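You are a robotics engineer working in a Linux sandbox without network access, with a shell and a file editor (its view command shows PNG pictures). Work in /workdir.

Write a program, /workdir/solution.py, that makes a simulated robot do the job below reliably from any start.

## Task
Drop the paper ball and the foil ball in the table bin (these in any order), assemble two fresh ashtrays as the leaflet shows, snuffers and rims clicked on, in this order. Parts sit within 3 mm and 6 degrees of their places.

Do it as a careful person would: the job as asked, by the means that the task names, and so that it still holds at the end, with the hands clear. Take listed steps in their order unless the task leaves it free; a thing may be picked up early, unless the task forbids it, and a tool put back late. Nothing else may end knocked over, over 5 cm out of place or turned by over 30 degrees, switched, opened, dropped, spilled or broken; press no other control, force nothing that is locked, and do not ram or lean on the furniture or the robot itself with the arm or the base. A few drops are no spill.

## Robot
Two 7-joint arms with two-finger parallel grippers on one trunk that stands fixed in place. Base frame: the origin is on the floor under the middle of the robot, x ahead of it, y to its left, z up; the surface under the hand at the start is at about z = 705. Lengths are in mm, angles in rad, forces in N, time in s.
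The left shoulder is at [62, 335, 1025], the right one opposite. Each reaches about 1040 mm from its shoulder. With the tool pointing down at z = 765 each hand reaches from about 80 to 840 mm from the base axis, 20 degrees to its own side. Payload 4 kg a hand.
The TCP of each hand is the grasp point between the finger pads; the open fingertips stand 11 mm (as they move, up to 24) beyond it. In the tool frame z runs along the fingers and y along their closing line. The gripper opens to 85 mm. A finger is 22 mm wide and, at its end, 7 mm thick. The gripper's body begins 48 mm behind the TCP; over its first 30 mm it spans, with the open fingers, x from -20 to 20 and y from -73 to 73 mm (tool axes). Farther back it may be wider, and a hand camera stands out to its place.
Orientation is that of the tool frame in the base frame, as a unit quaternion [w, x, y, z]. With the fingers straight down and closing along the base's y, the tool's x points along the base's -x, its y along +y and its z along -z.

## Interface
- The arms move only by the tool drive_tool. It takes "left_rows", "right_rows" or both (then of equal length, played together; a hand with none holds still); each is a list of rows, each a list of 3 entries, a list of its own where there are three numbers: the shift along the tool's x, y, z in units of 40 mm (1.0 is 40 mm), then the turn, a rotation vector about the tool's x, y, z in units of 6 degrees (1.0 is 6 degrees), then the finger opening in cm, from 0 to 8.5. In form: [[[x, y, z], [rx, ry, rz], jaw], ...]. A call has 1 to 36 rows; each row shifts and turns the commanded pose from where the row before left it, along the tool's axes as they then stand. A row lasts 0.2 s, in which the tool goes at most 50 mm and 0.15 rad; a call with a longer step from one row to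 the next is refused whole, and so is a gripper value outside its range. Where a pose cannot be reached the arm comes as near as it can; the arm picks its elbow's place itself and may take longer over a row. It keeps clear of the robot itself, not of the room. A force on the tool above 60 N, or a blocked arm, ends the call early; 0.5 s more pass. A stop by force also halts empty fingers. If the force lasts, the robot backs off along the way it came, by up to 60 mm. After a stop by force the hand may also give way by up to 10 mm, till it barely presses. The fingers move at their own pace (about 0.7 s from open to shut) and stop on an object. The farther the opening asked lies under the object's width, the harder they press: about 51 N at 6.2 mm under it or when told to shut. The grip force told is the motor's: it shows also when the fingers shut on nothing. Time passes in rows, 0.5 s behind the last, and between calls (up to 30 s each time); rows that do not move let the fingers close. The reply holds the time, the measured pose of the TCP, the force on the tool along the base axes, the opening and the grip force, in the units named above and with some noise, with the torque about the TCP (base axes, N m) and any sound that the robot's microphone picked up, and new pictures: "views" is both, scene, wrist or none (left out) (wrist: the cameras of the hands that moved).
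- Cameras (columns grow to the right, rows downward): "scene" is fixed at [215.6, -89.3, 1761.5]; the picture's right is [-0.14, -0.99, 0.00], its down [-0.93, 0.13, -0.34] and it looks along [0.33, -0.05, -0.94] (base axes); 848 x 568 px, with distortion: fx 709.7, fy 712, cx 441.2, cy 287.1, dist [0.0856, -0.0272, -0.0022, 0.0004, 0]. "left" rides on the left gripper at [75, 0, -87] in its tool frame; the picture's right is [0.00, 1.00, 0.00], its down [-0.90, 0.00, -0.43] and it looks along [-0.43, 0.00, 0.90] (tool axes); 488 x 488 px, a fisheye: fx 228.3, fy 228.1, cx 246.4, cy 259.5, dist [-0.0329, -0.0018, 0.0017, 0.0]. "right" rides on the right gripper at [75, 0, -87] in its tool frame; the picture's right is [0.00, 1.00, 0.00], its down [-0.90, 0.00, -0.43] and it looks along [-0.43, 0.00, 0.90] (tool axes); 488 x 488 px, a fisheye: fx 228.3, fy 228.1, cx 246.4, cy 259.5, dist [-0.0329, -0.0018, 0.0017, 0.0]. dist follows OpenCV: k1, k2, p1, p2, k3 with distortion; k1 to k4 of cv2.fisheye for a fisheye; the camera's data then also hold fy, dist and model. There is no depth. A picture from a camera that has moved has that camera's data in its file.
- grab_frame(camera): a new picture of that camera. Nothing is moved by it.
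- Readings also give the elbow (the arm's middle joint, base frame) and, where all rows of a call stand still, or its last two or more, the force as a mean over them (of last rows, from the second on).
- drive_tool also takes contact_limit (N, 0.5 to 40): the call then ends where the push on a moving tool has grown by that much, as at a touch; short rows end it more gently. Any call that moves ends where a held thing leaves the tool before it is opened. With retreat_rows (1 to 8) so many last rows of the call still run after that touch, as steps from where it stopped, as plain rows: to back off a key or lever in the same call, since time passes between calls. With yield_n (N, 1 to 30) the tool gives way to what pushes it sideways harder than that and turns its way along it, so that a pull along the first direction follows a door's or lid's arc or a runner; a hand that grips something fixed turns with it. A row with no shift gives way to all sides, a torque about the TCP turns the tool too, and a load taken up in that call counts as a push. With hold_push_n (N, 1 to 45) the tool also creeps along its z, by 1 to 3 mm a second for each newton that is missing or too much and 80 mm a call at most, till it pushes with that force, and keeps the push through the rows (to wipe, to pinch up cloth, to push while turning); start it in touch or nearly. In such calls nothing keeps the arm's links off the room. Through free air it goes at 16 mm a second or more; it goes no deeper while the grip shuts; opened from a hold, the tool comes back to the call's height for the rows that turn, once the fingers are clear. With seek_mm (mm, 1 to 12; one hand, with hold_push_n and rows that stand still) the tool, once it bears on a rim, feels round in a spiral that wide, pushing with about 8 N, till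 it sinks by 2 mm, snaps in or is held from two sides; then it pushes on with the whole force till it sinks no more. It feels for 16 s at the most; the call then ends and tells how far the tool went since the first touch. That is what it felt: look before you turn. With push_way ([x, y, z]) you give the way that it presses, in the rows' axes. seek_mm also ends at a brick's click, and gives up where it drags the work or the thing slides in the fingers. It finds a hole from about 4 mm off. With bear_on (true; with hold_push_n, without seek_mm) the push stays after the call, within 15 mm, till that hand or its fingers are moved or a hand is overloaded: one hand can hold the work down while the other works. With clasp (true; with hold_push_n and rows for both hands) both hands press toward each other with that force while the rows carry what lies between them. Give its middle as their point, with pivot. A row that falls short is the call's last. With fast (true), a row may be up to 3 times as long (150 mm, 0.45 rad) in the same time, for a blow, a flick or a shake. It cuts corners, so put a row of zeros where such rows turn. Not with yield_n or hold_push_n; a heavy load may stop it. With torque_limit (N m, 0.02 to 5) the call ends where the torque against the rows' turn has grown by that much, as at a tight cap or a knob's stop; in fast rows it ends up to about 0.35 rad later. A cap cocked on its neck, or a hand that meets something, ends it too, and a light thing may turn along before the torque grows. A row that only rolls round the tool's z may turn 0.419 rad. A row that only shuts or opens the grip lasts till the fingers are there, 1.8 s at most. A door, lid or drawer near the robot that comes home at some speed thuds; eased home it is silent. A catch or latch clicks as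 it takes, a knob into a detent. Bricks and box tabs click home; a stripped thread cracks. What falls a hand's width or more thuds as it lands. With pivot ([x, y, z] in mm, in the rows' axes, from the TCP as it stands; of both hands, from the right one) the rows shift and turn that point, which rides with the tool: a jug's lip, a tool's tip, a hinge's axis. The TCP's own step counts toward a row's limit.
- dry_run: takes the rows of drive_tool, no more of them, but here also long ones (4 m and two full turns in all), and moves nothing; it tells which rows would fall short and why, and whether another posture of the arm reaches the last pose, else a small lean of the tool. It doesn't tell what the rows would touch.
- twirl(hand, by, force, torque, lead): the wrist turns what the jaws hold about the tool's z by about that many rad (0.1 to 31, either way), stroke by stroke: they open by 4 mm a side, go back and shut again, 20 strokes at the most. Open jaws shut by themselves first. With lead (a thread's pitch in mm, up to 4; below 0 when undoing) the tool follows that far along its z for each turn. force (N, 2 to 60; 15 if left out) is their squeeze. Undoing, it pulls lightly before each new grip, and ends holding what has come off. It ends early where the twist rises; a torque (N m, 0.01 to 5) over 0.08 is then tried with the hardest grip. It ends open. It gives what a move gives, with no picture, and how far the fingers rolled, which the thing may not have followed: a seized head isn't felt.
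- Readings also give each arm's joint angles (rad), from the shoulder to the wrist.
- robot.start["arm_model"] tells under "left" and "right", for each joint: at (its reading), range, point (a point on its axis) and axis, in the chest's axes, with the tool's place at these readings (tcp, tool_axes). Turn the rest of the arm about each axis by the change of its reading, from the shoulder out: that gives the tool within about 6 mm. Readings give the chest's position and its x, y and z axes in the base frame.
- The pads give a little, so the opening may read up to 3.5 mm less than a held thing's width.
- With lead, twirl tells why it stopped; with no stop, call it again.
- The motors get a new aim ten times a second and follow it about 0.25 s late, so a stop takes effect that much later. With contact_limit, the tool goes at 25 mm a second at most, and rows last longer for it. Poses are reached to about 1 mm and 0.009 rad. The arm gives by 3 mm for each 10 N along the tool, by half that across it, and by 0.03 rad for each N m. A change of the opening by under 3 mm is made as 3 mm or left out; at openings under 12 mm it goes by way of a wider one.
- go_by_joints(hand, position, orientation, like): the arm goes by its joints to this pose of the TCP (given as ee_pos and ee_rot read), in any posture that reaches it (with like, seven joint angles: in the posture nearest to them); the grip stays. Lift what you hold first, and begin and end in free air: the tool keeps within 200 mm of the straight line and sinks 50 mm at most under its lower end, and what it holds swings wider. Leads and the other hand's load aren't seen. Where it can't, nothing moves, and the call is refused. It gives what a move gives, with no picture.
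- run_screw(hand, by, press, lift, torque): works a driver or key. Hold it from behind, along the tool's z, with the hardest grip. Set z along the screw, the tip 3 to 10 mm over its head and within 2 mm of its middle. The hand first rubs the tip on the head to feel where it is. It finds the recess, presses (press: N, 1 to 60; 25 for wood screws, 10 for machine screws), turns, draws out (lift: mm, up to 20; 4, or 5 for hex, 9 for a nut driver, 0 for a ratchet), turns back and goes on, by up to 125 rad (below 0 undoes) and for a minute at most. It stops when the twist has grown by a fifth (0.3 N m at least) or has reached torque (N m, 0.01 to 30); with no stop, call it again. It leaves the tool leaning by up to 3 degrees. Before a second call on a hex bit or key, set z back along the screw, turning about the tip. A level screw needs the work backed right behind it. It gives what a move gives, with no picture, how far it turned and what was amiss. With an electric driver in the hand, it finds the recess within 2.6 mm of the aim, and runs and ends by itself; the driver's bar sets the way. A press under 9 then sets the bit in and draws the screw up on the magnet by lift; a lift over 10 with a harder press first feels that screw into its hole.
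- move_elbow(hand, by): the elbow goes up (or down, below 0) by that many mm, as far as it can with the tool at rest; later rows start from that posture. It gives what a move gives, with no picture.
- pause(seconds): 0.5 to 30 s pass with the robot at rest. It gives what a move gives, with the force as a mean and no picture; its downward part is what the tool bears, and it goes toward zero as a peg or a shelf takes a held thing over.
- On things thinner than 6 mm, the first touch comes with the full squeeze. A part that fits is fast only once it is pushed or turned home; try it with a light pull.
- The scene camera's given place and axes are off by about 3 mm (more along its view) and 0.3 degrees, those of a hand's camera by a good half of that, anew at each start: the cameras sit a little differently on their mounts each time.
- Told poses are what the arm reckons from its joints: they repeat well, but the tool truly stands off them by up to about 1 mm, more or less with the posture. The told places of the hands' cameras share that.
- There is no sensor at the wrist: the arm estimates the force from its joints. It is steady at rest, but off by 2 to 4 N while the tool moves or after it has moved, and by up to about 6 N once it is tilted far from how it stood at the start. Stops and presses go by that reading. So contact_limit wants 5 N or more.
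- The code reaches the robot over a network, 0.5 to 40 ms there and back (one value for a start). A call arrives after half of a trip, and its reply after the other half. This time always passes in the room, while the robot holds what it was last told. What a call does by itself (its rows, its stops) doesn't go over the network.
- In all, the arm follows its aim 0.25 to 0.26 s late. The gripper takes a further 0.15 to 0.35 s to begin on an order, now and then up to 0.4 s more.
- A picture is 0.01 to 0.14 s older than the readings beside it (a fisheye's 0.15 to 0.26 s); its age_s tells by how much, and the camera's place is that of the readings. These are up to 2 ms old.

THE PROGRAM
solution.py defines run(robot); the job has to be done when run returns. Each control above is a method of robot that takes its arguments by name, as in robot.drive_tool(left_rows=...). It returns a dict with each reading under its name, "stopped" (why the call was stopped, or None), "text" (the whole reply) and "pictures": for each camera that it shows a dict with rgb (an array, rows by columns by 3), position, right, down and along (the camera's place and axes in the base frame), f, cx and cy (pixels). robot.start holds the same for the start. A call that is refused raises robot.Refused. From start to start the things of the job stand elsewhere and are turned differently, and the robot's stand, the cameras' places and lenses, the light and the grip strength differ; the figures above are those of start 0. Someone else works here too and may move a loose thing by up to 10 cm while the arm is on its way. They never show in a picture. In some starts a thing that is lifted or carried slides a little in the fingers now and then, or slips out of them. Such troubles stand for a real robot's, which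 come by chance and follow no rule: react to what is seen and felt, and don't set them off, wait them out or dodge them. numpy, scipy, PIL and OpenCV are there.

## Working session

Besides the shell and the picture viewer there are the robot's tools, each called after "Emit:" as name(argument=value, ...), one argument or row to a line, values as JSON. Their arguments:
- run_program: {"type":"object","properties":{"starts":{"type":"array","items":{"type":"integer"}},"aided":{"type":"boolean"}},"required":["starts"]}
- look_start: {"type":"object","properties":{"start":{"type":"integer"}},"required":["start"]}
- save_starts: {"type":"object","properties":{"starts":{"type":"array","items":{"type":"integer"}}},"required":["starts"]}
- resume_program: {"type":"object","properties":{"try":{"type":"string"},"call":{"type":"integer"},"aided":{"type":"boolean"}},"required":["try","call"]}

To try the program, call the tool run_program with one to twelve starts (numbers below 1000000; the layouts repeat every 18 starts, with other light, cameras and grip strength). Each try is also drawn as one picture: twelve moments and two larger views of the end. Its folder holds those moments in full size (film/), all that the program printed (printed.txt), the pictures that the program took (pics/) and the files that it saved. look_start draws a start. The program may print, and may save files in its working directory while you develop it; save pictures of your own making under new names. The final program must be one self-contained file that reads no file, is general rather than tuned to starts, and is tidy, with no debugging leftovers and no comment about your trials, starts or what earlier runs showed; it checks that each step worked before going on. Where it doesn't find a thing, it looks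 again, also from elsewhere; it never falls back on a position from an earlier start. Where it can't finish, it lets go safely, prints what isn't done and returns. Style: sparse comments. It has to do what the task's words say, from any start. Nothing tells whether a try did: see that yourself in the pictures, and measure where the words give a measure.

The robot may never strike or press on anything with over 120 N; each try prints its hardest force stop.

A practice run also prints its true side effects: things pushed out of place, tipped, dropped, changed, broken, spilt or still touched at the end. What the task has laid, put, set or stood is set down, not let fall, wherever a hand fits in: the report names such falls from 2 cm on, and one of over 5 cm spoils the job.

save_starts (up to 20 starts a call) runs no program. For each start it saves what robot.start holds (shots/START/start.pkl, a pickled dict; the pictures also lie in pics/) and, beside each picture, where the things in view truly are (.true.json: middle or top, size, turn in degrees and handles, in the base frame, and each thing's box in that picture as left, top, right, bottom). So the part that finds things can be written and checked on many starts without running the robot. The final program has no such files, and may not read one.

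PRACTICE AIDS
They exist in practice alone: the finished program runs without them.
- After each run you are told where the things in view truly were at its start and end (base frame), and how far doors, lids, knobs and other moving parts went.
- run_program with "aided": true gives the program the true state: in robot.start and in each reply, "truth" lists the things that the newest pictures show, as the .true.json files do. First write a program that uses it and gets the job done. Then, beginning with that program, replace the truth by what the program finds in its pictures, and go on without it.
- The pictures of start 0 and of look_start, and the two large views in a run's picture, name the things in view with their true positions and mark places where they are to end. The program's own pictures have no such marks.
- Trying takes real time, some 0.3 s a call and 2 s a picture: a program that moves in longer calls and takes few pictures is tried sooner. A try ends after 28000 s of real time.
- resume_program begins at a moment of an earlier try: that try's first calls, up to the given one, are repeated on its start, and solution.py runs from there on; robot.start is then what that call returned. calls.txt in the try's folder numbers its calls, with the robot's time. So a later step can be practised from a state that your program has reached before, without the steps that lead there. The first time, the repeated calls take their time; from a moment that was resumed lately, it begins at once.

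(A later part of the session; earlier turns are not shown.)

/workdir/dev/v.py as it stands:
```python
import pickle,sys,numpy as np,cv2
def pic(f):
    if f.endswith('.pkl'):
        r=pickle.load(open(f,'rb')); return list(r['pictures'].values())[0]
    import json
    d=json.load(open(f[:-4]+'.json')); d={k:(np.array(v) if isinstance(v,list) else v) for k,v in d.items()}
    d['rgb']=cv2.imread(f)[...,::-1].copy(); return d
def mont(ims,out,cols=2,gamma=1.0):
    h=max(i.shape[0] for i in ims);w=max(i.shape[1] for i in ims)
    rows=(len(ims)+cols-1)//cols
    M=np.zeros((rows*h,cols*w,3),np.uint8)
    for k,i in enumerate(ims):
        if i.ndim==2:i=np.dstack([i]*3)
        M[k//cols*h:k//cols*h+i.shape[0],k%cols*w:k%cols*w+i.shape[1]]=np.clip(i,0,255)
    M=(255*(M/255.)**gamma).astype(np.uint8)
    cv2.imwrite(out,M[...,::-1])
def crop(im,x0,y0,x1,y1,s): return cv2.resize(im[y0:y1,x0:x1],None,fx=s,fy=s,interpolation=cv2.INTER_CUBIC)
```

View /workdir/runs/030_start234/film.png

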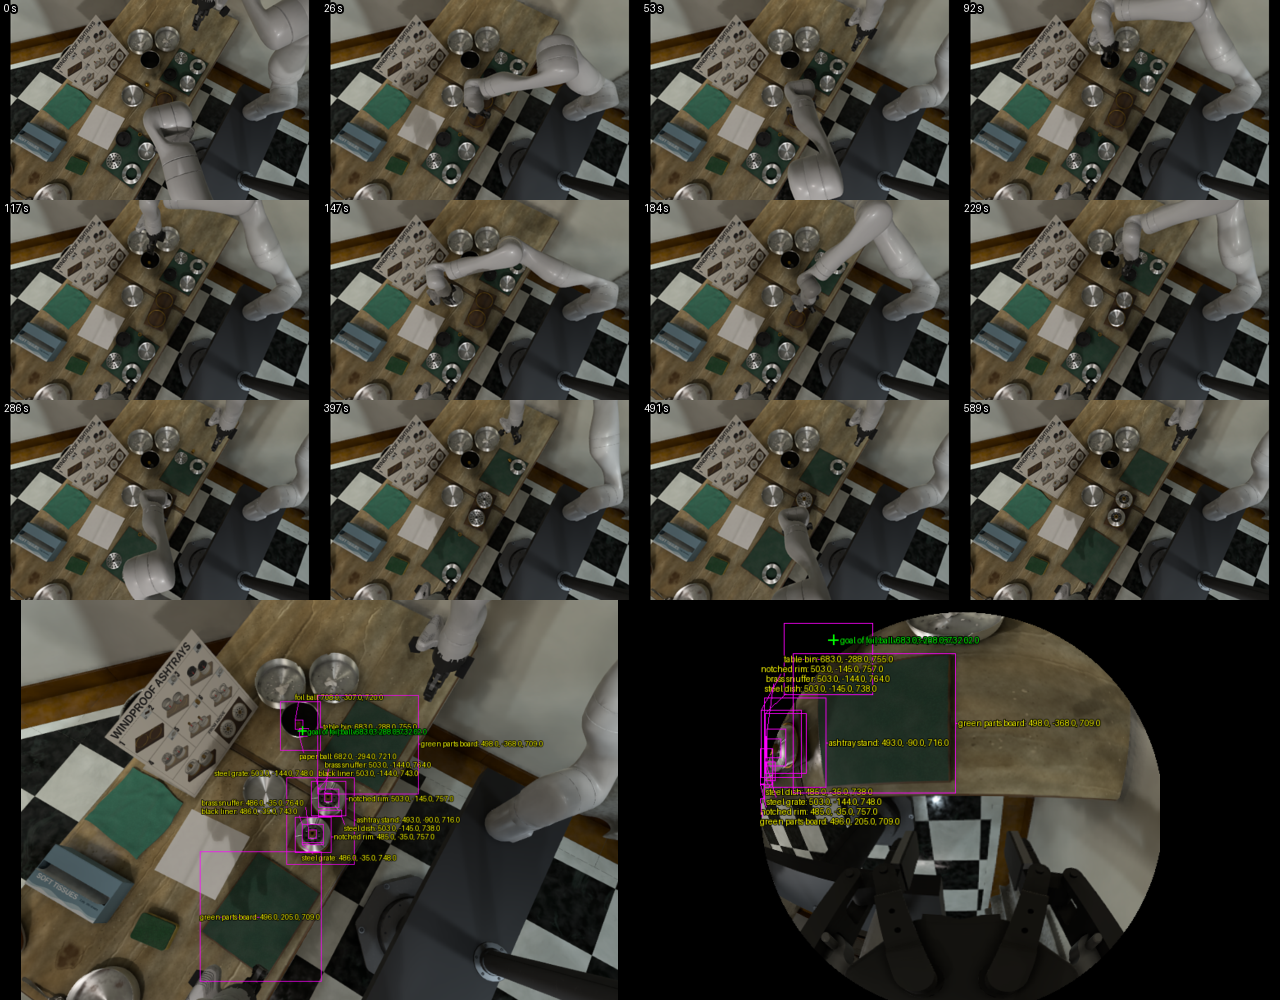

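```bash
cd /workdir && sed -n 1152,1549p solution.py
```

```text
class Job:
    def __init__(self, robot):
        self.left, self.right = self.hands = Hand(robot, 'left'), Hand(robot, 'right')
        self.table, self.lifted = Table(), set()

    def prepare(self):
        table = self.table
        for hand in self.hands:
            hand.unfold()
        table.find_stand(self.right)
        table.survey(self.right, 130, -90)
        back = [t.foot[0] + t.radius for t in table.things if t.kind in ('bin', 'tray') and t.score > 0.6]
        table.bounds = Bounds(max(back + [table.stand.middle[0] + 215]) + 70, table.stand.middle[1])
        for hand in (self.right, self.left):
            table.tune_camera(hand)
            table.survey(hand, 0, 290 * hand.sign)
            table.park(hand)

    def release(self, hand):
        self.table.expect(hand.held())
        hand.load = None
        hand.grip(hand.width + 8)
        hand.rise(35)

    def set_down(self, hand):
        """Stand the load on a free patch of its board, or lay it there so that it can be stood up."""
        table, load = self.table, hand.load
        if not len(table.felt.free_spots(load.radius + 8)):
            table.survey(hand, 0, 280 * hand.sign, 220)
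        spots = table.felt.free_spots(load.radius)
        if not len(spots):
            raise Stuck('there is no room to put the %s down' % load.kind)
        options, lays = [], {}
        for spot in spots:
            if load.tilt < 70:
                options += [(0, pose) for pose in upright_poses(load, spot, YAWS[::3])]
                continue
            for yaw in YAWS[::3]:
                rot = attitude(yaw)
                lay = Pose(spot + load.radius * UP - rot @ load.middle, rot)
                options.append((hand.strain(lay), leaning_grip(load.moved(rot, lay.position), LEAN)))
                lays[id(options[-1][1])] = lay
        _, pose = table.choose(hand, options, hand.bulk(34, 6, [load.cage()] * (load.radius > 20)), 1)
        pose = lays.get(id(pose), pose)
        table.travel(hand, shifted(pose, 15 * UP), 1.0)
        hand.feel(shifted(pose, -10 * UP), 1.5)
        self.release(hand)

    def recover(self, hand):
        """After a mishap: note a load that is gone, and get the fingers clear."""
        hand.failed += hand.chosen
        hand.rest(3)
        if hand.load and not hand.pinches():
            self.table.expect(Thing(hand.load.kind, at_height(hand.held().foot, TABLE)))
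            hand.load = None
        if not hand.load and hand.pinches():
            hand.grip(hand.width + 8)
        hand.back_off(np.clip(850 - hand.pose.position[2], 1, 45))

    def persist(self, hand, step, kind):
        """Repeat a step until it finds its work done."""
        trouble, hand.failed, self.table.tried = 'the %s did not stay in its place' % kind, [], []
        for _ in range(30):
            try:
                if hand.cramped():
                    hand.unfold()
                if step(hand, kind):
                    return
            except Mishap as mishap:
                trouble = mishap
                self.recover(hand)
        raise Stuck(trouble)

    def give_up(self, hand):
        """Put down what the hand holds, and take it clear of the work."""
        with suppress(Stuck, Mishap, hand.robot.Refused):
            self.recover(hand)
            if hand.load:
                self.set_down(hand)
        with suppress(Mishap, hand.robot.Refused):
            if hand.load:
                hand.feel(shifted(hand.pose, UP * (TABLE - hand.held().foot[2])), 5)
                self.release(hand)
            self.table.park(hand)

    # The balls

    def pick_ball(self, hand, kind):
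        table = self.table
        ball = table.settle(table.locate(hand, [kind])[0])
        options = list(ball_grips(hand, ball))
        plans = [(table.choose(hand, options, hand.bulk(jaw, 4), 2.5, ball), jaw) for jaw in (46, 35)]
        (_, pose), opening = min(plans, key=lambda plan: plan[0][0] - 0.1 * plan[1])
        table.travel(hand, shifted(pose, 55 * UP), 1.0)
        view = hand.look()
        seen = find_paper(view, ball.middle, 30, 0.1) + find_gold(view, ball.middle, 30)
        if table.in_sight(ball, view) and all(apart(table.off_walls(t).middle, ball.middle) > 7 for t in seen):
            raise Mishap('the %s is not where it was seen' % kind)
        hand.grip(opening)
        reach_round(hand, pose, ball)
        for opening in (22.5, 19.3, 16.1, 12.9):
            hand.grip(opening)
            if hand.squeeze > 14 and hand.width > opening + 2.8:
                break
        else:
            raise Mishap('the %s was missed' % kind)
        table.forget(ball)
        hand.take(ball)
        self.lifted.add(kind)
        hand.rise(35)

    def bin_ball(self, hand, kind):
        table = self.table
        tub, view = table.locate(hand, ['bin'], 230)
        if not hand.load:
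            if kind in self.lifted and shows_in_bin(view, tub, kind):
                return True
            self.pick_ball(hand, kind)
        options = [(cost, Pose(tub.foot + 128 * UP - rot @ hand.load.middle, rot))
                   for cost, rot in attitudes(hand, tub.foot)]
        _, pose = table.choose(hand, options, hand.bulk(40, 12), 6)
        table.travel(hand, pose)
        seen = fit([hand.look()], tub, (10, 10, 1), 0.005)
        if seen.score < 0.5 or apart(seen.foot, tub.foot) > 8:
            raise Mishap('the bin is not where it was seen')
        if hand.feel(shifted(pose, -40 * UP), 5, 8) or not hand.pinches():
            raise Mishap('the %s did not get into the bin' % kind)
        hand.load = None
        hand.grip(42)
        hand.rise(45)
        view = table.look_down(hand, tub.foot, 225)
        if shows_in_bin(view, tub, kind):
            return True
        table.note(view)
        table.survey(hand, 130, -90)
        return not table.best(hand, [kind])

    # The parts

    def measure(self, views, thing):
        """The pose of a loose part from a view from above and a slanting one."""
        if thing.kind == 'snuffer':
            return fit(views, thing, (6, 6, 0.1), 0.002, (5, 3, 2))
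        mirrored = fit(views[:1], Thing(thing.kind, thing.foot, thing.axis * [-1, -1, 1]), (10, 10, 3), 0.08)
        free = max((fit(views, start) for start in (thing, mirrored)), key=lambda t: t.score)
        floor = min((TABLE, BOARD, SEAT, PARTS[thing.kind].rest), key=lambda z: abs(z - free.foot[2]))
        level = fit(views, Thing(thing.kind, free.middle - UP * free.height / 2), (10, 10, 3), 0.0002, (3, 2))
        if free.tilt < 2.5 or free.tilt < 6 and level.score > free.score - 0.05:
            free = Thing(thing.kind, level.foot, score=level.score)
            if abs(level.foot[2] - floor) < 2.5:
                free = Thing(thing.kind, at_height(level.foot, floor), score=level.score)
        return read_mark(views[0], free)

    def plan_grip(self, hand, thing):
        def seating(grip):
            return min(cost + hand.strain(pose) for cost, pose in self.seat_options(hand, in_hand(thing, grip)))

        options = [(cost + (seating(pose) if thing.mark.any() else 0), pose) for cost, pose in part_grips(thing)]
        return self.table.choose(hand, options, hand.bulk(PARTS[thing.kind].opening, 6), 4, thing)[1]

    def pick_part(self, hand, thing, above):
        table = self.table
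        table.travel(hand, shifted(self.plan_grip(hand, read_mark(above, thing)), (thing.height + 25) * UP))
        slanting = hand.look()
        table.forget(thing)
        thing = self.measure([above, slanting], thing)
        table.things.append(thing)
        if fit([slanting], thing, (1, 1, 1), 0.01, (2,)).score < 0.4:
            raise Mishap('the %s is not where it was seen' % thing.kind)
        self.grasp(hand, thing)
        hand.rise(25)

    def clasp(self, hand, pose, thing, part):
        reach_round(hand, pose, thing)
        hand.grip(part.squeeze)
        if abs(hand.width - part.width) > 2.5:
            raise Mishap('the %s was missed' % thing.kind)
        self.table.forget(thing)
        hand.take(thing)

    def grasp(self, hand, thing):
        table, part = self.table, PARTS[thing.kind]
        pose = self.plan_grip(hand, thing)
        hand.jaw = part.opening
        table.travel(hand, shifted(pose, (thing.height - part.tips + 12) * thing.axis), 0.6)
        self.clasp(hand, pose, thing, part)
        x, y, z = hand.load.foot
        hand.load = Thing(thing.kind, [x, np.sign(y) * part.offset, z], hand.load.axis * [1, 0, 1],
                          mark=hand.load.mark)

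    def see_load(self, hand, view):
        """Measure how the part sits in the fingers."""
        slides, doubt = [(0, 0, 0)], 0.3
        if hand.load.kind != 'snuffer':
            slides += [(0, 0, -8), (0, 0, -12)]
        if PARTS[hand.load.kind].offset:
            slides, doubt = slides + [(0, 0, -4), (5, 0, -2), (-5, 0, -2)], 0.05
        fits = [fit([view.from_hand(hand.pose)], hand.load.moved(np.eye(3), slide), (3, 0.1, 1), (0.002, 0.03))
                for slide in slides]
        seen = max(fits, key=lambda t: t.score + doubt * (t is fits[0]))
        if seen.score > 0.35:
            hand.load = seen
        view.hide(hand.held().cage())

    def see_seat(self, hand, view):
        """Measure the middle of the work that the hand's load goes on."""
        table = self.table
        kind, z = table.landmark(hand.side)
        table.see_stand(view)
        seen = fit([view], Thing(kind, table.seat(hand.side, z)), (10, 10, 1), 0.002)
        if seen.score < 0.45 or apart(seen.foot, view.position) > 30:
            table.find_stand(hand)
            raise Mishap('the stand is not where it was seen')
        if hand.load.kind == 'snuffer':
            post = fit([view], Thing('post', at_height(seen.foot, SHAPES['post'].foot)), (3, 3, 0.1), 0.002, (3, 2))
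            if post.score > 0.6 and apart(post.foot, seen.foot) < 2.5:
                return post.foot
        return seen.foot

    def seat_poses(self, load, seat, yaws):
        part = PARTS[load.kind]
        if part.period:
            mark = bearing(swing(load.axis, UP) @ load.mark)
            yaws = self.table.stand.angle - mark + np.arange(0, 6, part.period)
        return upright_poses(load, at_height(seat, part.rest), yaws)

    def seat_options(self, hand, load):
        """(cost, pose) that seat the load; dear if it hangs toward the table's edge while the seat is viewed."""
        seat = self.table.seat(hand.side)
        inward = unit(self.table.stand.middle - seat)
        return [(1 - pose.rot[:, 0] @ inward + 0.08 * max(pose.rot[0] @ (CAMERA - load.foot) - 10, 0), pose)
                for pose in self.seat_poses(load, seat, YAWS)]

    def place_part(self, hand):
        table, kind = self.table, hand.load.kind
        hand.clicked = False
        part, seat = PARTS[kind], table.seat(hand.side)
        _, pose = table.choose(hand, self.seat_options(hand, hand.load), hand.bulk(part.width + 8, 6), 4)
        height = part.entry + 8 - TABLE + (CAMERA - hand.load.foot)[2]
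        view = table.look_down(hand, seat - 10 * pose.rot[:, 0], height, [(0, pose.rot)])
        self.see_load(hand, view)
        seat = self.see_seat(hand, view)
        poses = self.seat_poses(hand.load, seat, [hand.angles(pose)[1]])
        pose = max(poses, key=lambda p: p.rot[:, 0] @ pose.rot[:, 0])
        table.travel(hand, shifted(pose, (part.entry - part.rest + 6) * UP))
        if not lower_into(hand, pose, part):
            hand.misfits += 1
            raise Mishap('the %s does not go into its place' % kind)
        self.release(hand)

    def seated(self, hand, view, kind):
        """The part, if the view from above shows it down in its place."""
        table, stand = self.table, self.table.stand
        table.built[hand.side].append(kind)
        table.see_stand(view)
        work, z = table.landmark(hand.side)
        table.built[hand.side].pop()
        work = fit([view], Thing(work, table.seat(hand.side, z)), (10, 10, 5), 0.02)
        thing = Thing(kind, at_height(work.foot, PARTS[kind].rest), score=work.score)
        if kind in CLICKING:
            snuffer = Thing('snuffer', at_height(work.foot, PARTS['snuffer'].rest))
            snuffer = fit([view], snuffer, (5, 5, 0.1), 0.02, (4, 2.5, 2))
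            right = view.share(snuffer, [6, 7.5], 18, 'gold') > 0.85 and apart(snuffer.foot, work.foot) < 3.5
            thing = snuffer if kind == 'snuffer' else thing
        elif kind == 'liner':
            right = view.share(thing, [15, 25, 34], 16, 'black') > 0.35 and view.share(work, [43], 34, 'steel') > 0.8
        else:
            right = kind != 'grate' or hole_pattern(view, thing)[0] > 0.06
        if right and work.score > (0.85 if kind == 'dish' else 0.45) and abs(work.foot[2] - z) < 3.5:
            return thing
        table.stand = stand  # a part that lies askew is no landmark
        return None

    def aligned(self, hand, view, thing):
        """Whether the seated grate or rim is turned as on the leaflet; if not, turn it where it sits."""
        error = wrap(bearing(read_mark(view, thing).mark) - self.table.stand.angle, PARTS[thing.kind].period)
        if abs(error) < 0.04 or not thing.mark.any():
            return True
        self.grasp(hand, thing)
        rot = turn(-error * UP)
        turned = Pose(thing.foot + rot @ (hand.pose.position - thing.foot), rot @ hand.pose.rot)
        hand.drive(hand.rows([shifted(hand.pose, 1.5 * UP), shifted(turned, 1.5 * UP), turned], 2, 0.05))
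        self.release(hand)
        return False

    def press(self, hand, thing):
        """Press the snuffer or the rim home with the fingertips; tell whether it clicked."""
        hand.jaw = 62.0 if thing.kind == 'rim' else 0.0
        top = at_height(thing.foot, PARTS[thing.kind].rest + thing.height + tip_reach(hand.jaw))
        options = [(0, Pose(top + 8 * UP, attitude(yaw))) for yaw in YAWS]
        _, pose = self.table.choose(hand, options, hand.bulk(hand.jaw, 8), 4, thing)
        self.table.travel(hand, pose, 0.5)
        hand.feel(shifted(pose, -16 * UP))
        for push in (12, 20, 28, 36, 45):
            if not hand.clicked:
                hand.rest(4, hold_push_n=push)
        if not hand.clicked:
            hand.back_off(4)
            hand.feel(shifted(pose, -16 * UP))
            hand.drive(hand.rows([shifted(hand.pose, -16 * UP)], 0.8))  # the arm gives 3 mm for each 10 N
        hand.back_off(30)
        return hand.clicked

    def fetch_part(self, hand, kind):
        table = self.table
        thing, view = table.locate(hand, [kind, 'lying ' + kind])
        if kind != 'snuffer':
            return self.pick_part(hand, thing, view)
        snuffer, rim = table.settle(thing), table.best(hand, ['rim'])
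        if rim and apart(rim.foot, snuffer.middle) < 27:
            self.fetch_part(hand, 'rim')  # it is in the way, and will be put aside
        elif snuffer.kind != kind:
            self.pick_to_tip(hand, snuffer, self.top_end(hand, snuffer))
        elif upside_down(view, snuffer):
            self.pick_to_tip(hand, snuffer, circle(18))
        else:
            self.pick_part(hand, snuffer, view)

    def finish_part(self, hand, kind):
        """Turn and press the part if it sits in its place, else fetch it; tell whether it is done."""
        table = self.table
        guess, thing = table.best(hand, [kind]), None
        if guess and apart(guess.foot, table.seat(hand.side)) < 45:
            view = table.look_down(hand, table.seat(hand.side), 195)
            thing = self.seated(hand, view, kind)
        if not thing:
            self.fetch_part(hand, kind)
            return False
        marked = Thing('grate', at_height(thing.foot, PARTS['grate'].rest)) if kind == 'snuffer' else thing
        if PARTS[marked.kind].period and not self.aligned(hand, view, marked):
            return False
        if kind in CLICKING and not self.press(hand, thing):
            raise Mishap('the %s did not click' % kind)
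        return True

    def fit_part(self, hand, kind):
        table, built = self.table, self.table.built[hand.side]
        if kind in built:
            table.park(hand)
            return True
        if hand.load and (hand.load.kind != kind or hand.load.tilt > 10 or hand.misfits > 2):
            self.set_down(hand)
            return False
        if hand.load:
            self.place_part(hand)
        if kind in CLICKING and hand.clicked or self.finish_part(hand, kind):
            hand.clicked = False
            table.things = [t for t in table.things if apart(t.foot, table.seat(hand.side)) > 45]
            built.append(kind)
        return False

    # A snuffer on its side or on its head

    def top_end(self, hand, snuffer):
        """The way to a lying snuffer's top as a list of one, which is empty if its ends can't be told apart."""
        across = bearing(snuffer.axis) + np.pi / 2
        rots = [(0, attitude(across)), (0, attitude(across + np.pi))]
        ways = snuffer.axis, -snuffer.axis
        views = [self.table.look_down(hand, snuffer.middle + 115 * way, 135, rots) for way in ways]
        ends = [Thing(snuffer.kind, snuffer.middle - 9 * way, way) for way in ways]
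        narrow = [narrow_bore(view, end) for view, end in zip(views, ends)]
        if abs(narrow[0] - narrow[1]) > 0.04:
            return [unit(at_height(fit(views, ends[np.argmax(narrow)], (3, 3, 0.1), 0.05, (4, 2.5, 2)).axis, 0))]
        return []

    def pick_to_tip(self, hand, snuffer, ways):
        """Take the snuffer so that one of these level ways can be turned up, or else just so as to move it."""
        def laid(way):
            return Thing('lying snuffer', at_height(snuffer.middle, floor + 9.8) - 9 * way, way)

        table = self.table
        floor = table.support(snuffer)
        plain = laid(ways[0] if len(ways) else snuffer.axis)
        options = list(straight_grips(plain))
        for way in ways:
            options += [(0, leaning_grip(laid(way), LEAN)), (3, leaning_grip(laid(way), np.pi / 2 - LEAN, np.pi))]
        _, pose = table.choose(hand, options, hand.bulk(34, 5), 1.5, snuffer)
        hand.jaw = 34.0
        table.travel(hand, shifted(pose, 35 * UP), 0.6)
        self.clasp(hand, pose, snuffer, PARTS['snuffer'])
        hand.take(plain if pose.rot[2, 2] > 0.95 else laid(unit(at_height(pose.rot[:, 2], 0))))
        hand.rise(25)


def run(robot):
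    job = Job(robot)
    steps = [('the %s in the bin' % kind, job.right, job.bin_ball, kind) for kind in BALLS]
    steps += [('the %s %s' % (hand.side, kind), hand, job.fit_part, kind)
              for kind in PARTS for hand in (job.right, job.left)]
    try:
        job.prepare()
        while steps:
            job.persist(*steps[0][1:])
            steps.pop(0)
    except (Stuck, Mishap, robot.Refused) as trouble:
        print('Stopped, as %s. Not done: %s.' % (trouble, ', '.join(step[0] for step in steps)))
        for hand in job.hands:
            job.give_up(hand)
```

```bash
cd /workdir/dev && cat > t_sheet.py <<'EOF'
import sys,glob,cv2,numpy as np
run,a,b=sys.argv[1],int(sys.argv[2]),int(sys.argv[3])
out=sys.argv[4] if len(sys.argv)>4 else 's'
fs=[f for f in sorted(glob.glob(f'../runs/{run}/pics/*.png')) if a<=int(f.split('/')[-1][:3])<b]
ims=[]
for f in fs:
    im=cv2.resize(cv2.imread(f),(260,260),interpolation=cv2.INTER_AREA)
    cv2.putText(im,f.split('/')[-1][:-4],(2,14),0,0.5,(0,255,255),1)
    ims.append(im)
n=6
while len(ims)%n: ims.append(np.zeros_like(ims[0]))
cv2.imwrite(f'../view/{out}.png',np.vstack([np.hstack(ims[i:i+n]) for i in range(0,len(ims),n)]))
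EOF
python3 t_sheet.py 030_start234 47 166 s1; python3 t_sheet.py 030_start248 47 147 s2
```

```text
(no output)
```

View /workdir/view/s1.png

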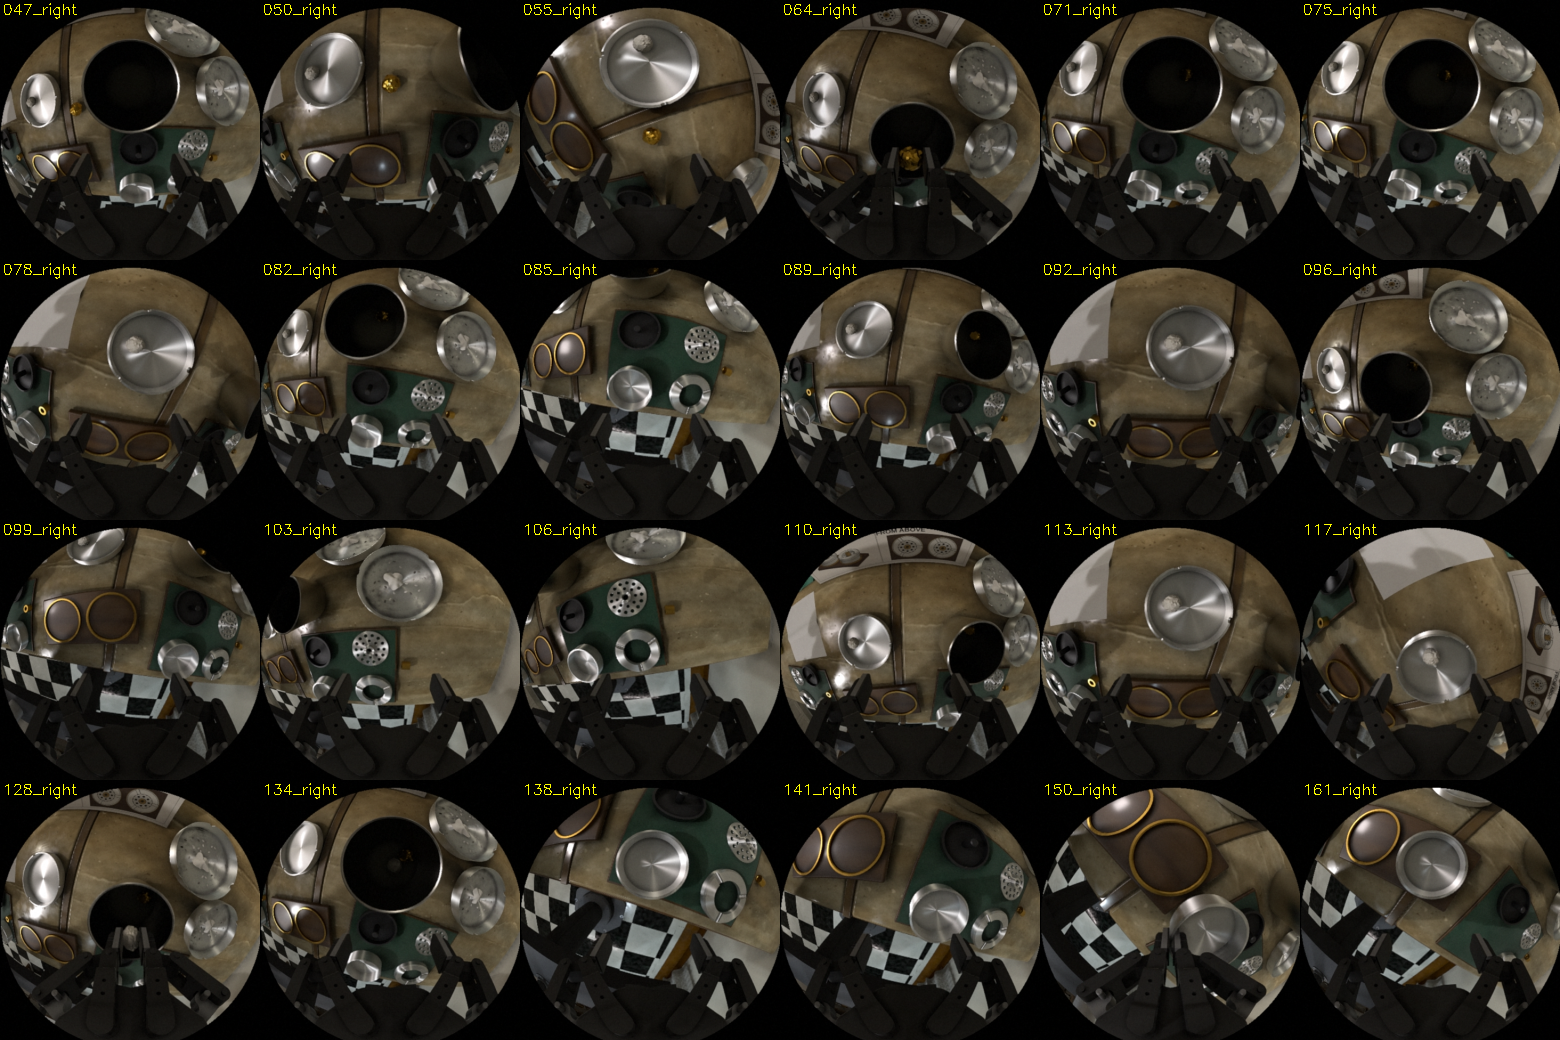

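View /workdir/view/s2.png

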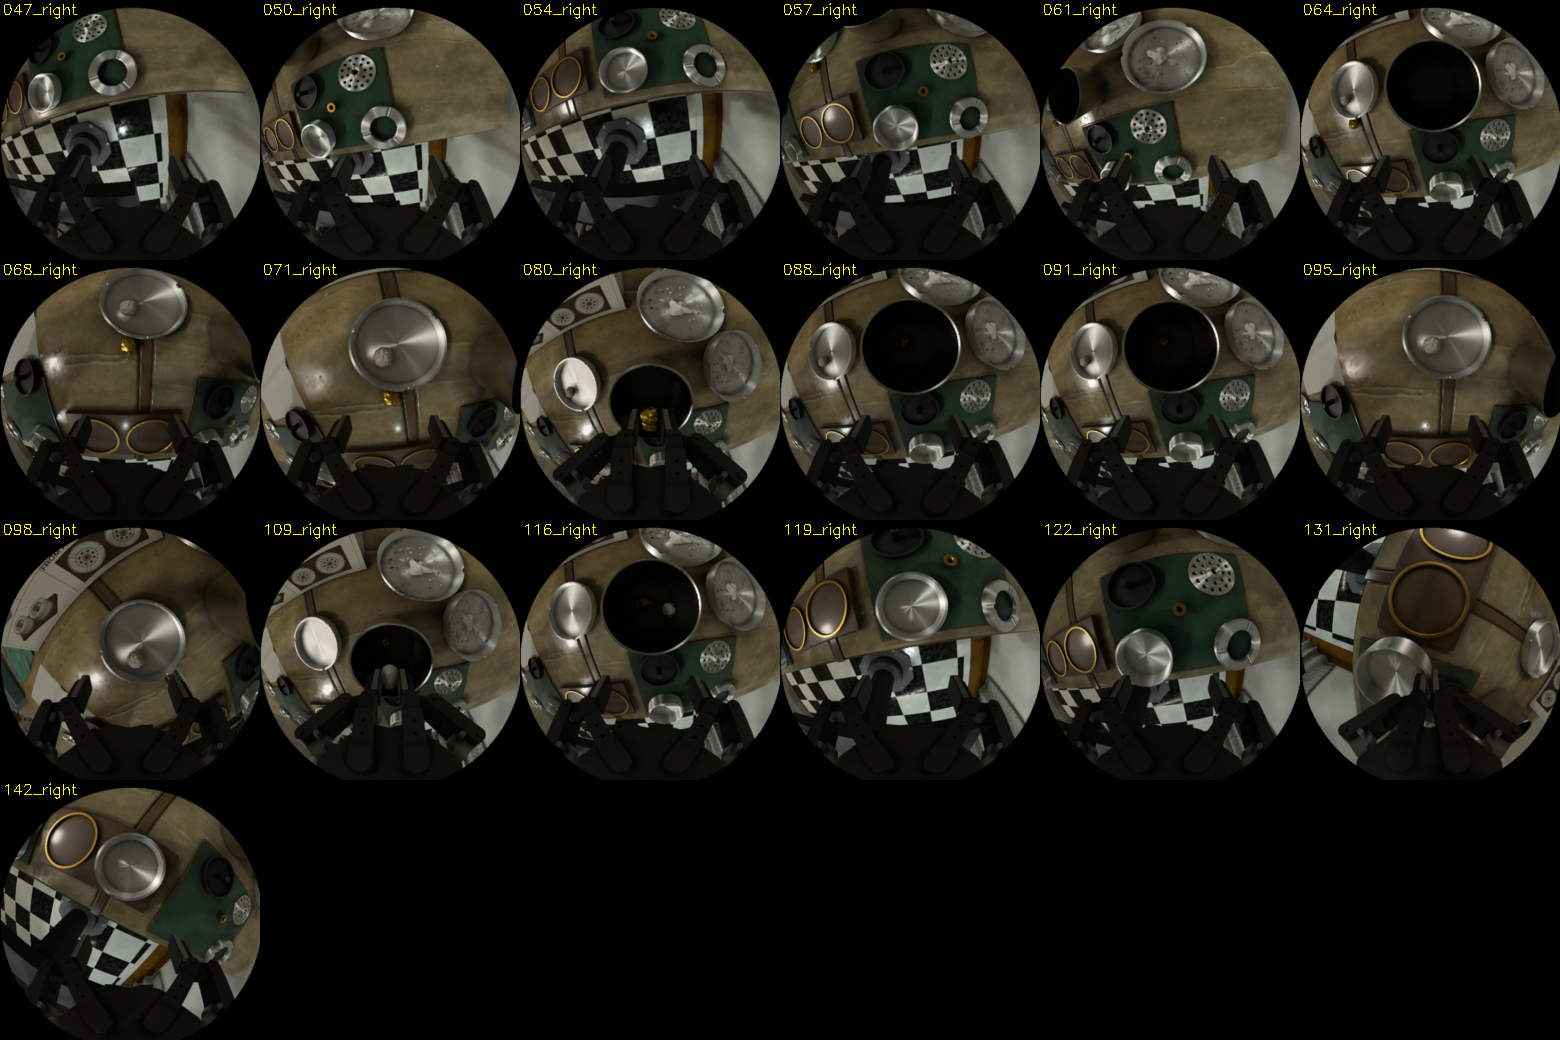

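```bash
cd /workdir && sed -n 397,422p solution.py; sed -n 515,527p solution.py; sed -n 581,611p solution.py; sed -n 937,1031p solution.py; cat dev/data.py; ls dev; cat dev/build.sh
```

```text
def peaks(score, floor, spacing, most):
    top = cv2.dilate(score, np.ones((spacing, spacing), np.uint8))
    i, j = np.nonzero((score >= top) & (score > floor))
    return [(i[k], j[k]) for k in np.argsort(-score[i, j])[:most]]


def disc_mean(values, inner, outer):
    g = np.arange(-int(outer), int(outer) + 1)
    r = np.hypot(g[:, None], g[None, :])
    kernel = ((r >= inner) & (r <= outer)).astype(np.float32)
    return cv2.filter2D(values.astype(np.float32), -1, kernel / kernel.sum(), borderType=cv2.BORDER_CONSTANT)


def roundness(value, free, radius):
    """How much of a circle of that radius (in map cells) runs along an outward fall of value."""
    value = cv2.GaussianBlur(value, (0, 0), 1.0)
    slopes = np.gradient(value)
    size = np.hypot(*slopes) + 0.008
    g = np.arange(-int(radius) - 3, int(radius) + 4, dtype=np.float32)
    ways = np.meshgrid(g, g, indexing='ij')
    r = np.hypot(*ways) + 1e-6
    band = np.exp(-0.5 * ((r - radius) / 0.8) ** 2)
    return -sum(cv2.filter2D(s * free / size, -1, band * w / r / band.sum(), borderType=cv2.BORDER_CONSTANT)
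                for s, w in zip(slopes, ways))


def stripes(value, weight):
    """How much a map is striped (0 to 1), and the bearing along which the stripes run."""
    gx, gy = np.gradient(cv2.GaussianBlur(value, (0, 0), 1.2))
    slope = gx + 1j * gy
    total = (weight * slope ** 2 / (np.abs(slope) + 1e-6) ** 0.5).sum()
    return abs(total) / ((weight * np.abs(slope) ** 1.5).sum() + 1e-9), np.angle(-total) / 2


def around_cells(values, radius, n):
    """For each cell of the map, the values of n cells round it."""
    return np.stack([np.roll(values, np.round(-radius * way[:2]).astype(int), (0, 1)) for way in circle(n)])


def find_paper(view, centre, half, least=0.3):
    """Pale, crumpled blobs with a sharp round outline."""
    points, colours, free = view.plan(centre, half + 20, 1.0)
    light = np.log(colours.mean(-1) + 0.1)
    gx, gy = np.gradient(cv2.GaussianBlur(light, (0, 0), 0.9) - cv2.GaussianBlur(light, (0, 0), 3))
    grain = (gx + 1j * gy) ** 2 / (gx * gx + gy * gy + 0.005 ** 2)
    grain = around_cells(disc_mean(grain.real, 0, 3) + 1j * disc_mean(grain.imag, 0, 3), 13, 12)
    arcs = (grain * np.exp(-4j * np.pi * np.arange(12) / 12)[:, None, None]).real
    (xx, xy), (_, yy) = np.gradient(gx), np.gradient(gy)
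    crumple = np.log(np.abs(np.abs(xx + yy) - np.hypot(xx - yy, 2 * xy)) + 0.001)
    pale = likeness(colours, 'steel') * free
    stands_out = disc_mean(crumple, 0, 9) - disc_mean(crumple, 17, 24) + 0.6 * (1 - disc_mean(pale, 17, 24))
    pale = ramp(disc_mean(pale, 0, 11), 0.6, 0.9)
    score, middle = 2.5 * np.sort(arcs, 0)[:8].mean(0) * pale, disc_mean(crumple, 0, 15) + pale
    found = []
    for i, j in peaks(score * (stands_out > 0.3), least, 21, 8):
        near = apart(points, points[i, j]) < 14
        foot = points[near][middle[near].argmax()] - 11.5 * UP
        found.append(Thing('paper ball', foot, score=score[i, j] * ramp(stands_out[i, j], 0.2, 0.8)))
    return [t for t in found if t.score > least]


def shows_in_bin(view, tub, kind):
    points, colours, _ = view.plan(tub.foot + 15 * UP, 60, 1.0)
    value = colours[..., 0] - colours[..., 2]
    if kind == 'paper ball':
        value = colours[..., 2] * (cv2.dilate(cv2.blur(value, (3, 3)), np.ones((9, 9))) < 0.1)
    blob = disc_mean(value, 0, 9)[apart(points, tub.foot) < 43]
    return blob.max() > 1.6 * np.median(blob) + 0.012


    def remember(self, thing):
        rivals = [t for t in self.things if clash(t, thing)]
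        known = any(t.kind == thing.kind and apart(t.foot, thing.foot) < 12 and 1.5 > t.score > thing.score + 0.25
                    for t in rivals)
        if known or any(clash(t, thing) for t in self.stacks()):
            return
        if all(t.kind == thing.kind or t.radius < 20 or thing.radius > 20 and t.score < thing.score for t in rivals):
            self.things = [t for t in self.things if t not in rivals] + [thing]

    def expect(self, thing):
        """Note where a thing should be, so that it is looked for there first."""
        self.things.append(Thing(thing.kind, thing.foot, thing.axis, score=2.0))

    def forget(self, thing):
        self.things = [t for t in self.things if t is not thing]

    def note(self, view):
        """Remember all that the view shows."""
        centre, half = at_height(view.position, TABLE + 14), 0.8 * (view.position[2] - TABLE)
        self.felt = Felt(view)
        self.things = [t for t in self.things if t.kind not in BALLS or apart(t.middle, centre) > 50]
        for kind in ('bin', 'bowl', 'tray', *WIDE):
            for thing in find_round(view, kind, centre, half):
                if apart(thing.middle, centre) < half + thing.radius / 2:
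                    self.remember(thing)
        for thing in self.small_things(view, centre, half):
            if apart(thing.middle, centre) < half:
                self.remember(thing)

    def note_askew(self, hand, view, kind):
        """Where no part of the kind is plainly known, look for one that has come down on something."""
        if kind not in WIDE or any(t.score > 0.8 for t in self.reachable(hand, [kind])):
            return
        props = [t.foot for t in self.stand.rings + self.things if apart(t.foot, view.position) < 125]
        fitted = [t.foot for t in self.stacks() if t.kind == kind]
        for thing in (t for prop in props for t in find_askew(view, kind, prop)):
            rivals = [t for t in self.things if t.kind == thing.kind and clash(t, thing)]
            if all(t.score < thing.score for t in rivals) and all(apart(thing.foot, p) > 15 for p in fitted):
                self.things = [t for t in self.things if t not in rivals] + [thing]

    def small_things(self, view, centre, half):
        if not self.stacks():
            return find_paper(view, centre, half)[::-1] + find_gold(view, centre, half)
        found = find_gold(view, centre, half, foil=False)
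        for side, built in self.built.items():
            if built[-1:] == ['grate']:
                seat = self.seat(side, SEAT + 28)
                found = [t for t in found if apart(t.middle, seat) > 52] + find_gold(view, seat, 36, foil=False)
        return found

    def reachable(self, hand, kinds):
        """The things of these kinds that the hand gets to without coming near the other hand."""
        return [t for t in self.things if t.kind in kinds and apart(t.foot, hand.shoulder) < 960
                and hand.sign * (self.stand.middle[1] - t.foot[1]) < (220 if t.kind in BALLS else 110)]

    def best(self, hand, kinds):
        def merit(t):
            score = t.score - 0.1 * sum(apart(t.middle, p) < 12 for p in self.tried if t.kind != 'bin')
            if t.kind == 'paper ball':
                return score - 0.2 + 0.5 * any(o.kind == 'tray' and apart(o.foot, t.foot) < 56 for o in self.things)
            return score

        return max((t for t in self.reachable(hand, kinds) if merit(t) > 0.5), key=merit, default=None)

    def locate(self, hand, kinds, height=185):
        """Find a thing of these kinds; give it with a close view from above."""
        spots = [self.stand.middle + [x, y * hand.sign, 0] for x in (-80, 40, 160, 260)
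                 for y in (-190, -50, 90, 240, 390)]
        spots = [spot for spot in spots if apart(spot, hand.shoulder) < 900]
        start, examined = hand.pose.position, []
        for _ in range(45):
            guess = self.best(hand, kinds)
            doubtful = [t.middle for t in self.reachable(hand, GOLDEN if kinds[0] in GOLDEN else kinds)
                        if all(apart(t.middle, p) > 15 for p in examined)]
            if guess:
                view = self.look_down(hand, guess.middle, height)
                self.forget(guess)
                self.note(view)
                self.note_askew(hand, view, guess.kind)
                thing = self.best(hand, kinds)
                if thing and apart(thing.middle, guess.middle) < 15:
                    self.tried.append(thing.middle)
                    return thing, view
            elif spots:
                spots.sort(key=lambda spot: apart(spot, start))
                view = self.look_down(hand, spots.pop(0), 250)
                self.note(view)
                self.note_askew(hand, view, kinds[0])
            elif doubtful:
                examined.append(min(doubtful, key=lambda spot: apart(spot, start)))
                self.note(self.look_down(hand, examined[-1], 170))
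            else:
                self.tried = []
        raise Stuck('the %s was not found' % kinds[0])

import pickle,glob,numpy as np,cv2,os,sys,time
from v import mont,crop,pic
np.set_printoptions(precision=2,suppress=True,linewidth=200)
HERE=os.path.dirname(os.path.abspath(__file__))
for f in sorted(glob.glob(HERE+'/p[0-9]_*.py')): exec(compile(open(f).read(),f,'exec'))
S6=[19,20,21,22,25,28,29,32,33,34]
CAMR=np.array([[0,1,0],[-.9023,0,-.4311],[-.4311,0,.9023]])
def tool_of(p,w=85):
    ax=np.array([p['right'],p['down'],p['along']]);R=ax.T@CAMR
    return Pose(p['position']-R@[75,0,-87],R*FLIP),w
_w={}
MOUNT=pickle.load(open(HERE+'/mounts.pkl','rb')) if os.path.exists(HERE+'/mounts.pkl') else {}
def load6(s,n,mount=True):
    d=f'{HERE}/../runs/006_start{s}/';r=pickle.load(open(d+n+'.pkl','rb'));(cam,p),=r['pictures'].items()
    if (s,cam) not in _w:_w[s,cam]=white_of(pic(d+f'pics/000_{cam}.png')['rgb'])
    return View(p,_w[s,cam],MOUNT.get((s,cam),np.zeros(6)) if mount else np.zeros(6),*tool_of(p)),r['truth']
NAMES={'dish':'steel dish','liner':'black liner','grate':'steel grate','snuffer':'brass snuffer','rim':'notched rim','bin':'table bin','tray':'shallow used ashtray','bowl':'ashtray','foil ball':'foil ball','paper ball':'paper ball','stand':'ashtray stand'}
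def tr(truth,kind):
    if kind=='ring':
        return [dict(centre=np.array(t['centre'])+k*56*heading(np.radians(t['yaw']))+[0,0,8.5],tilt=0) for t in tr(truth,'stand') for k in(1,-1)]
    return sorted([t for t in truth if t['name']==NAMES[kind]],key=lambda t:t['centre'][1])
def draw(view,things,size=300,half=None,gamma=.7):
    t=things[0];uv=view.project(t.place(t.hull()));c=(uv.max(0)+uv.min(0))/2;h=half or (uv.max(0)-uv.min(0)).max()*.65+5
    k=size/2/h;M=np.array([[k,0,size/2-k*c[0]],[0,k,size/2-k*c[1]]])
    im=cv2.warpAffine((np.clip(view.image*.7,0,1)**gamma*255).astype(np.uint8),M,(size,size),flags=cv2.INTER_CUBIC)
    for t,col in zip(things,[(255,0,255),(0,255,255),(255,255,0),(255,0,0)]*5):
        l,n=outline(view,t);uv=view.project(t.place(l));fr=view.pixels(uv[None])[1][0]
        for p in uv[fr]@M[:,:2].T+M[:,2]: cv2.circle(im,(int(round(p[0])),int(round(p[1]))),1,col,-1)
    return im
class Shot: pass
def shot(run,n=None):
    f=run if n is None else glob.glob(f'{HERE}/../runs/{run}/v{n:03d}_*.pkl')[0]
    d=pickle.load(open(f,'rb'));s=Shot();s.__dict__.update(d);s.file=f.split('runs/')[-1]
    s.picture['rgb']=cv2.imdecode(s.png,1);s.pose=Pose(*s.pose)
    s.view=View(s.picture,s.white,s.mount,s.pose,s.width)
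    s.load=s.load and Thing(*s.load);s.things=[Thing(*t) for t in s.things];s.stand=s.stand and Stand(*s.stand)
    s.held=s.load and s.load.moved(s.pose.rot,s.pose.position)
    return s
def shots(runs,tag): return sorted(glob.glob(f'{HERE}/../runs/{runs}/v*_{tag}.pkl'))
def at(s,p,half=40,size=240,gain=.8):
    c=s.view.project(np.array(p,float));k=size/2/half;M=np.array([[k,0,size/2-k*c[0]],[0,k,size/2-k*c[1]]])
    return cv2.warpAffine((np.clip(s.view.image*gain,0,1)**.7*255).astype(np.uint8),M,(size,size),flags=cv2.INTER_CUBIC)
def full(s,size=400): return cv2.resize((np.clip(s.view.image*.8,0,1)**.7*255).astype(np.uint8),(size,size),interpolation=cv2.INTER_AREA)
def near(s,kind,p):
    T=tr(s.truth,kind.replace('lying ',''))
    return min(T,key=lambda q:apart(q['centre'],p)) if T else None
class _R: start=pickle.load(open('/workdir/shots/0/start.pkl','rb'))
def world(s):
    h=Hand(_R,s.side);h.pose=s.pose;h.width=s.width;h.load=s.load
    T=Table();T.things=list(s.things);T.stand=s.stand;T.built=s.built;T.bounds=Bounds(s.stand.middle[0]+285,s.stand.middle[1])
    return h,T
def blame(T,h,pose,bulk,room,skip=None):
    out=['strain %.1f'%h.strain(pose)];P=pose.position+bulk[0]@pose.rot.T
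    for o in T.obstacles(skip):
        d=room+bulk[1]-o.distance(P)
        if d.max()>0: out.append('%s %.1f at %s'%(getattr(o,'kind',type(o).__name__),d.max(),bulk[0][d.argmax()].round()))
    return '; '.join(out)
bak1
bak2
bak3
bak4
binview.py
build.sh
cam.py
check.py
data.py
ed.py
lib0.py
mounts.pkl
p1_shapes.py
p2_vision.py
p3_hands.py
p4_table.py
p5_job.py
shim.py
stats.py
t_214.py
t_231.py
t_a.py
t_ask.py
t_b.py
t_c.py
t_cal.py
t_cal2.py
t_cal3.py
t_det.py
t_end.py
t_end2.py
t_fit.py
t_load.py
t_rim.py
t_seat.py
t_seat2.py
t_seq.py
t_sheet.py
t_tray.py
t_up.py
truth.py
v.py
x_drop.py
x_grip.py
x_late.py
x_rim.py
x_snuf.py
x_t.py
#!/bin/bash
cd /workdir/dev
python3 - "$@" <<'P'
import glob,sys
s='\n\n\n'.join(open(f).read().strip('\n') for f in sorted(glob.glob('p[0-9]_*.py')))+'\n'
if 'final' not in sys.argv: s+=open('shim.py').read()
for f in sys.argv[1:]:
    if f.endswith('.py'): s+='\n'+open(f).read()
compile(s,'s','exec');open('../solution.py','w').write(s);print(len(s.splitlines()),'lines')
P
```

```bash
cd /workdir/dev && cat > t_sheet2.py <<'EOF'
import sys,glob,cv2,numpy as np
rows=[]
a=sys.argv[2:]
for run,lo,hi in zip(a[::3],a[1::3],a[2::3]):
    fs=[f for f in sorted(glob.glob(f'../runs/{run}/pics/*.png')) if int(lo)<=int(f.split('/')[-1][:3])<int(hi)][:8]
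    ims=[]
    for f in fs:
        im=cv2.resize(cv2.imread(f),(220,220),interpolation=cv2.INTER_AREA)
        cv2.putText(im,run[-3:]+' '+f.split('/')[-1][:-4],(2,14),0,0.5,(0,255,255),1)
        ims.append(im)
    while len(ims)<8: ims.append(np.zeros_like(ims[0]))
    rows.append(np.hstack(ims))
cv2.imwrite(f'../view/{sys.argv[1]}.png',np.vstack(rows))
EOF
python3 t_sheet2.py s3 030_start235 163 213 030_start238 303 357 030_start239 241 292 030_start249 238 285 030_start249 285 341 030_start267 188 231 030_start285 130 174
```

```text
(no output)
```

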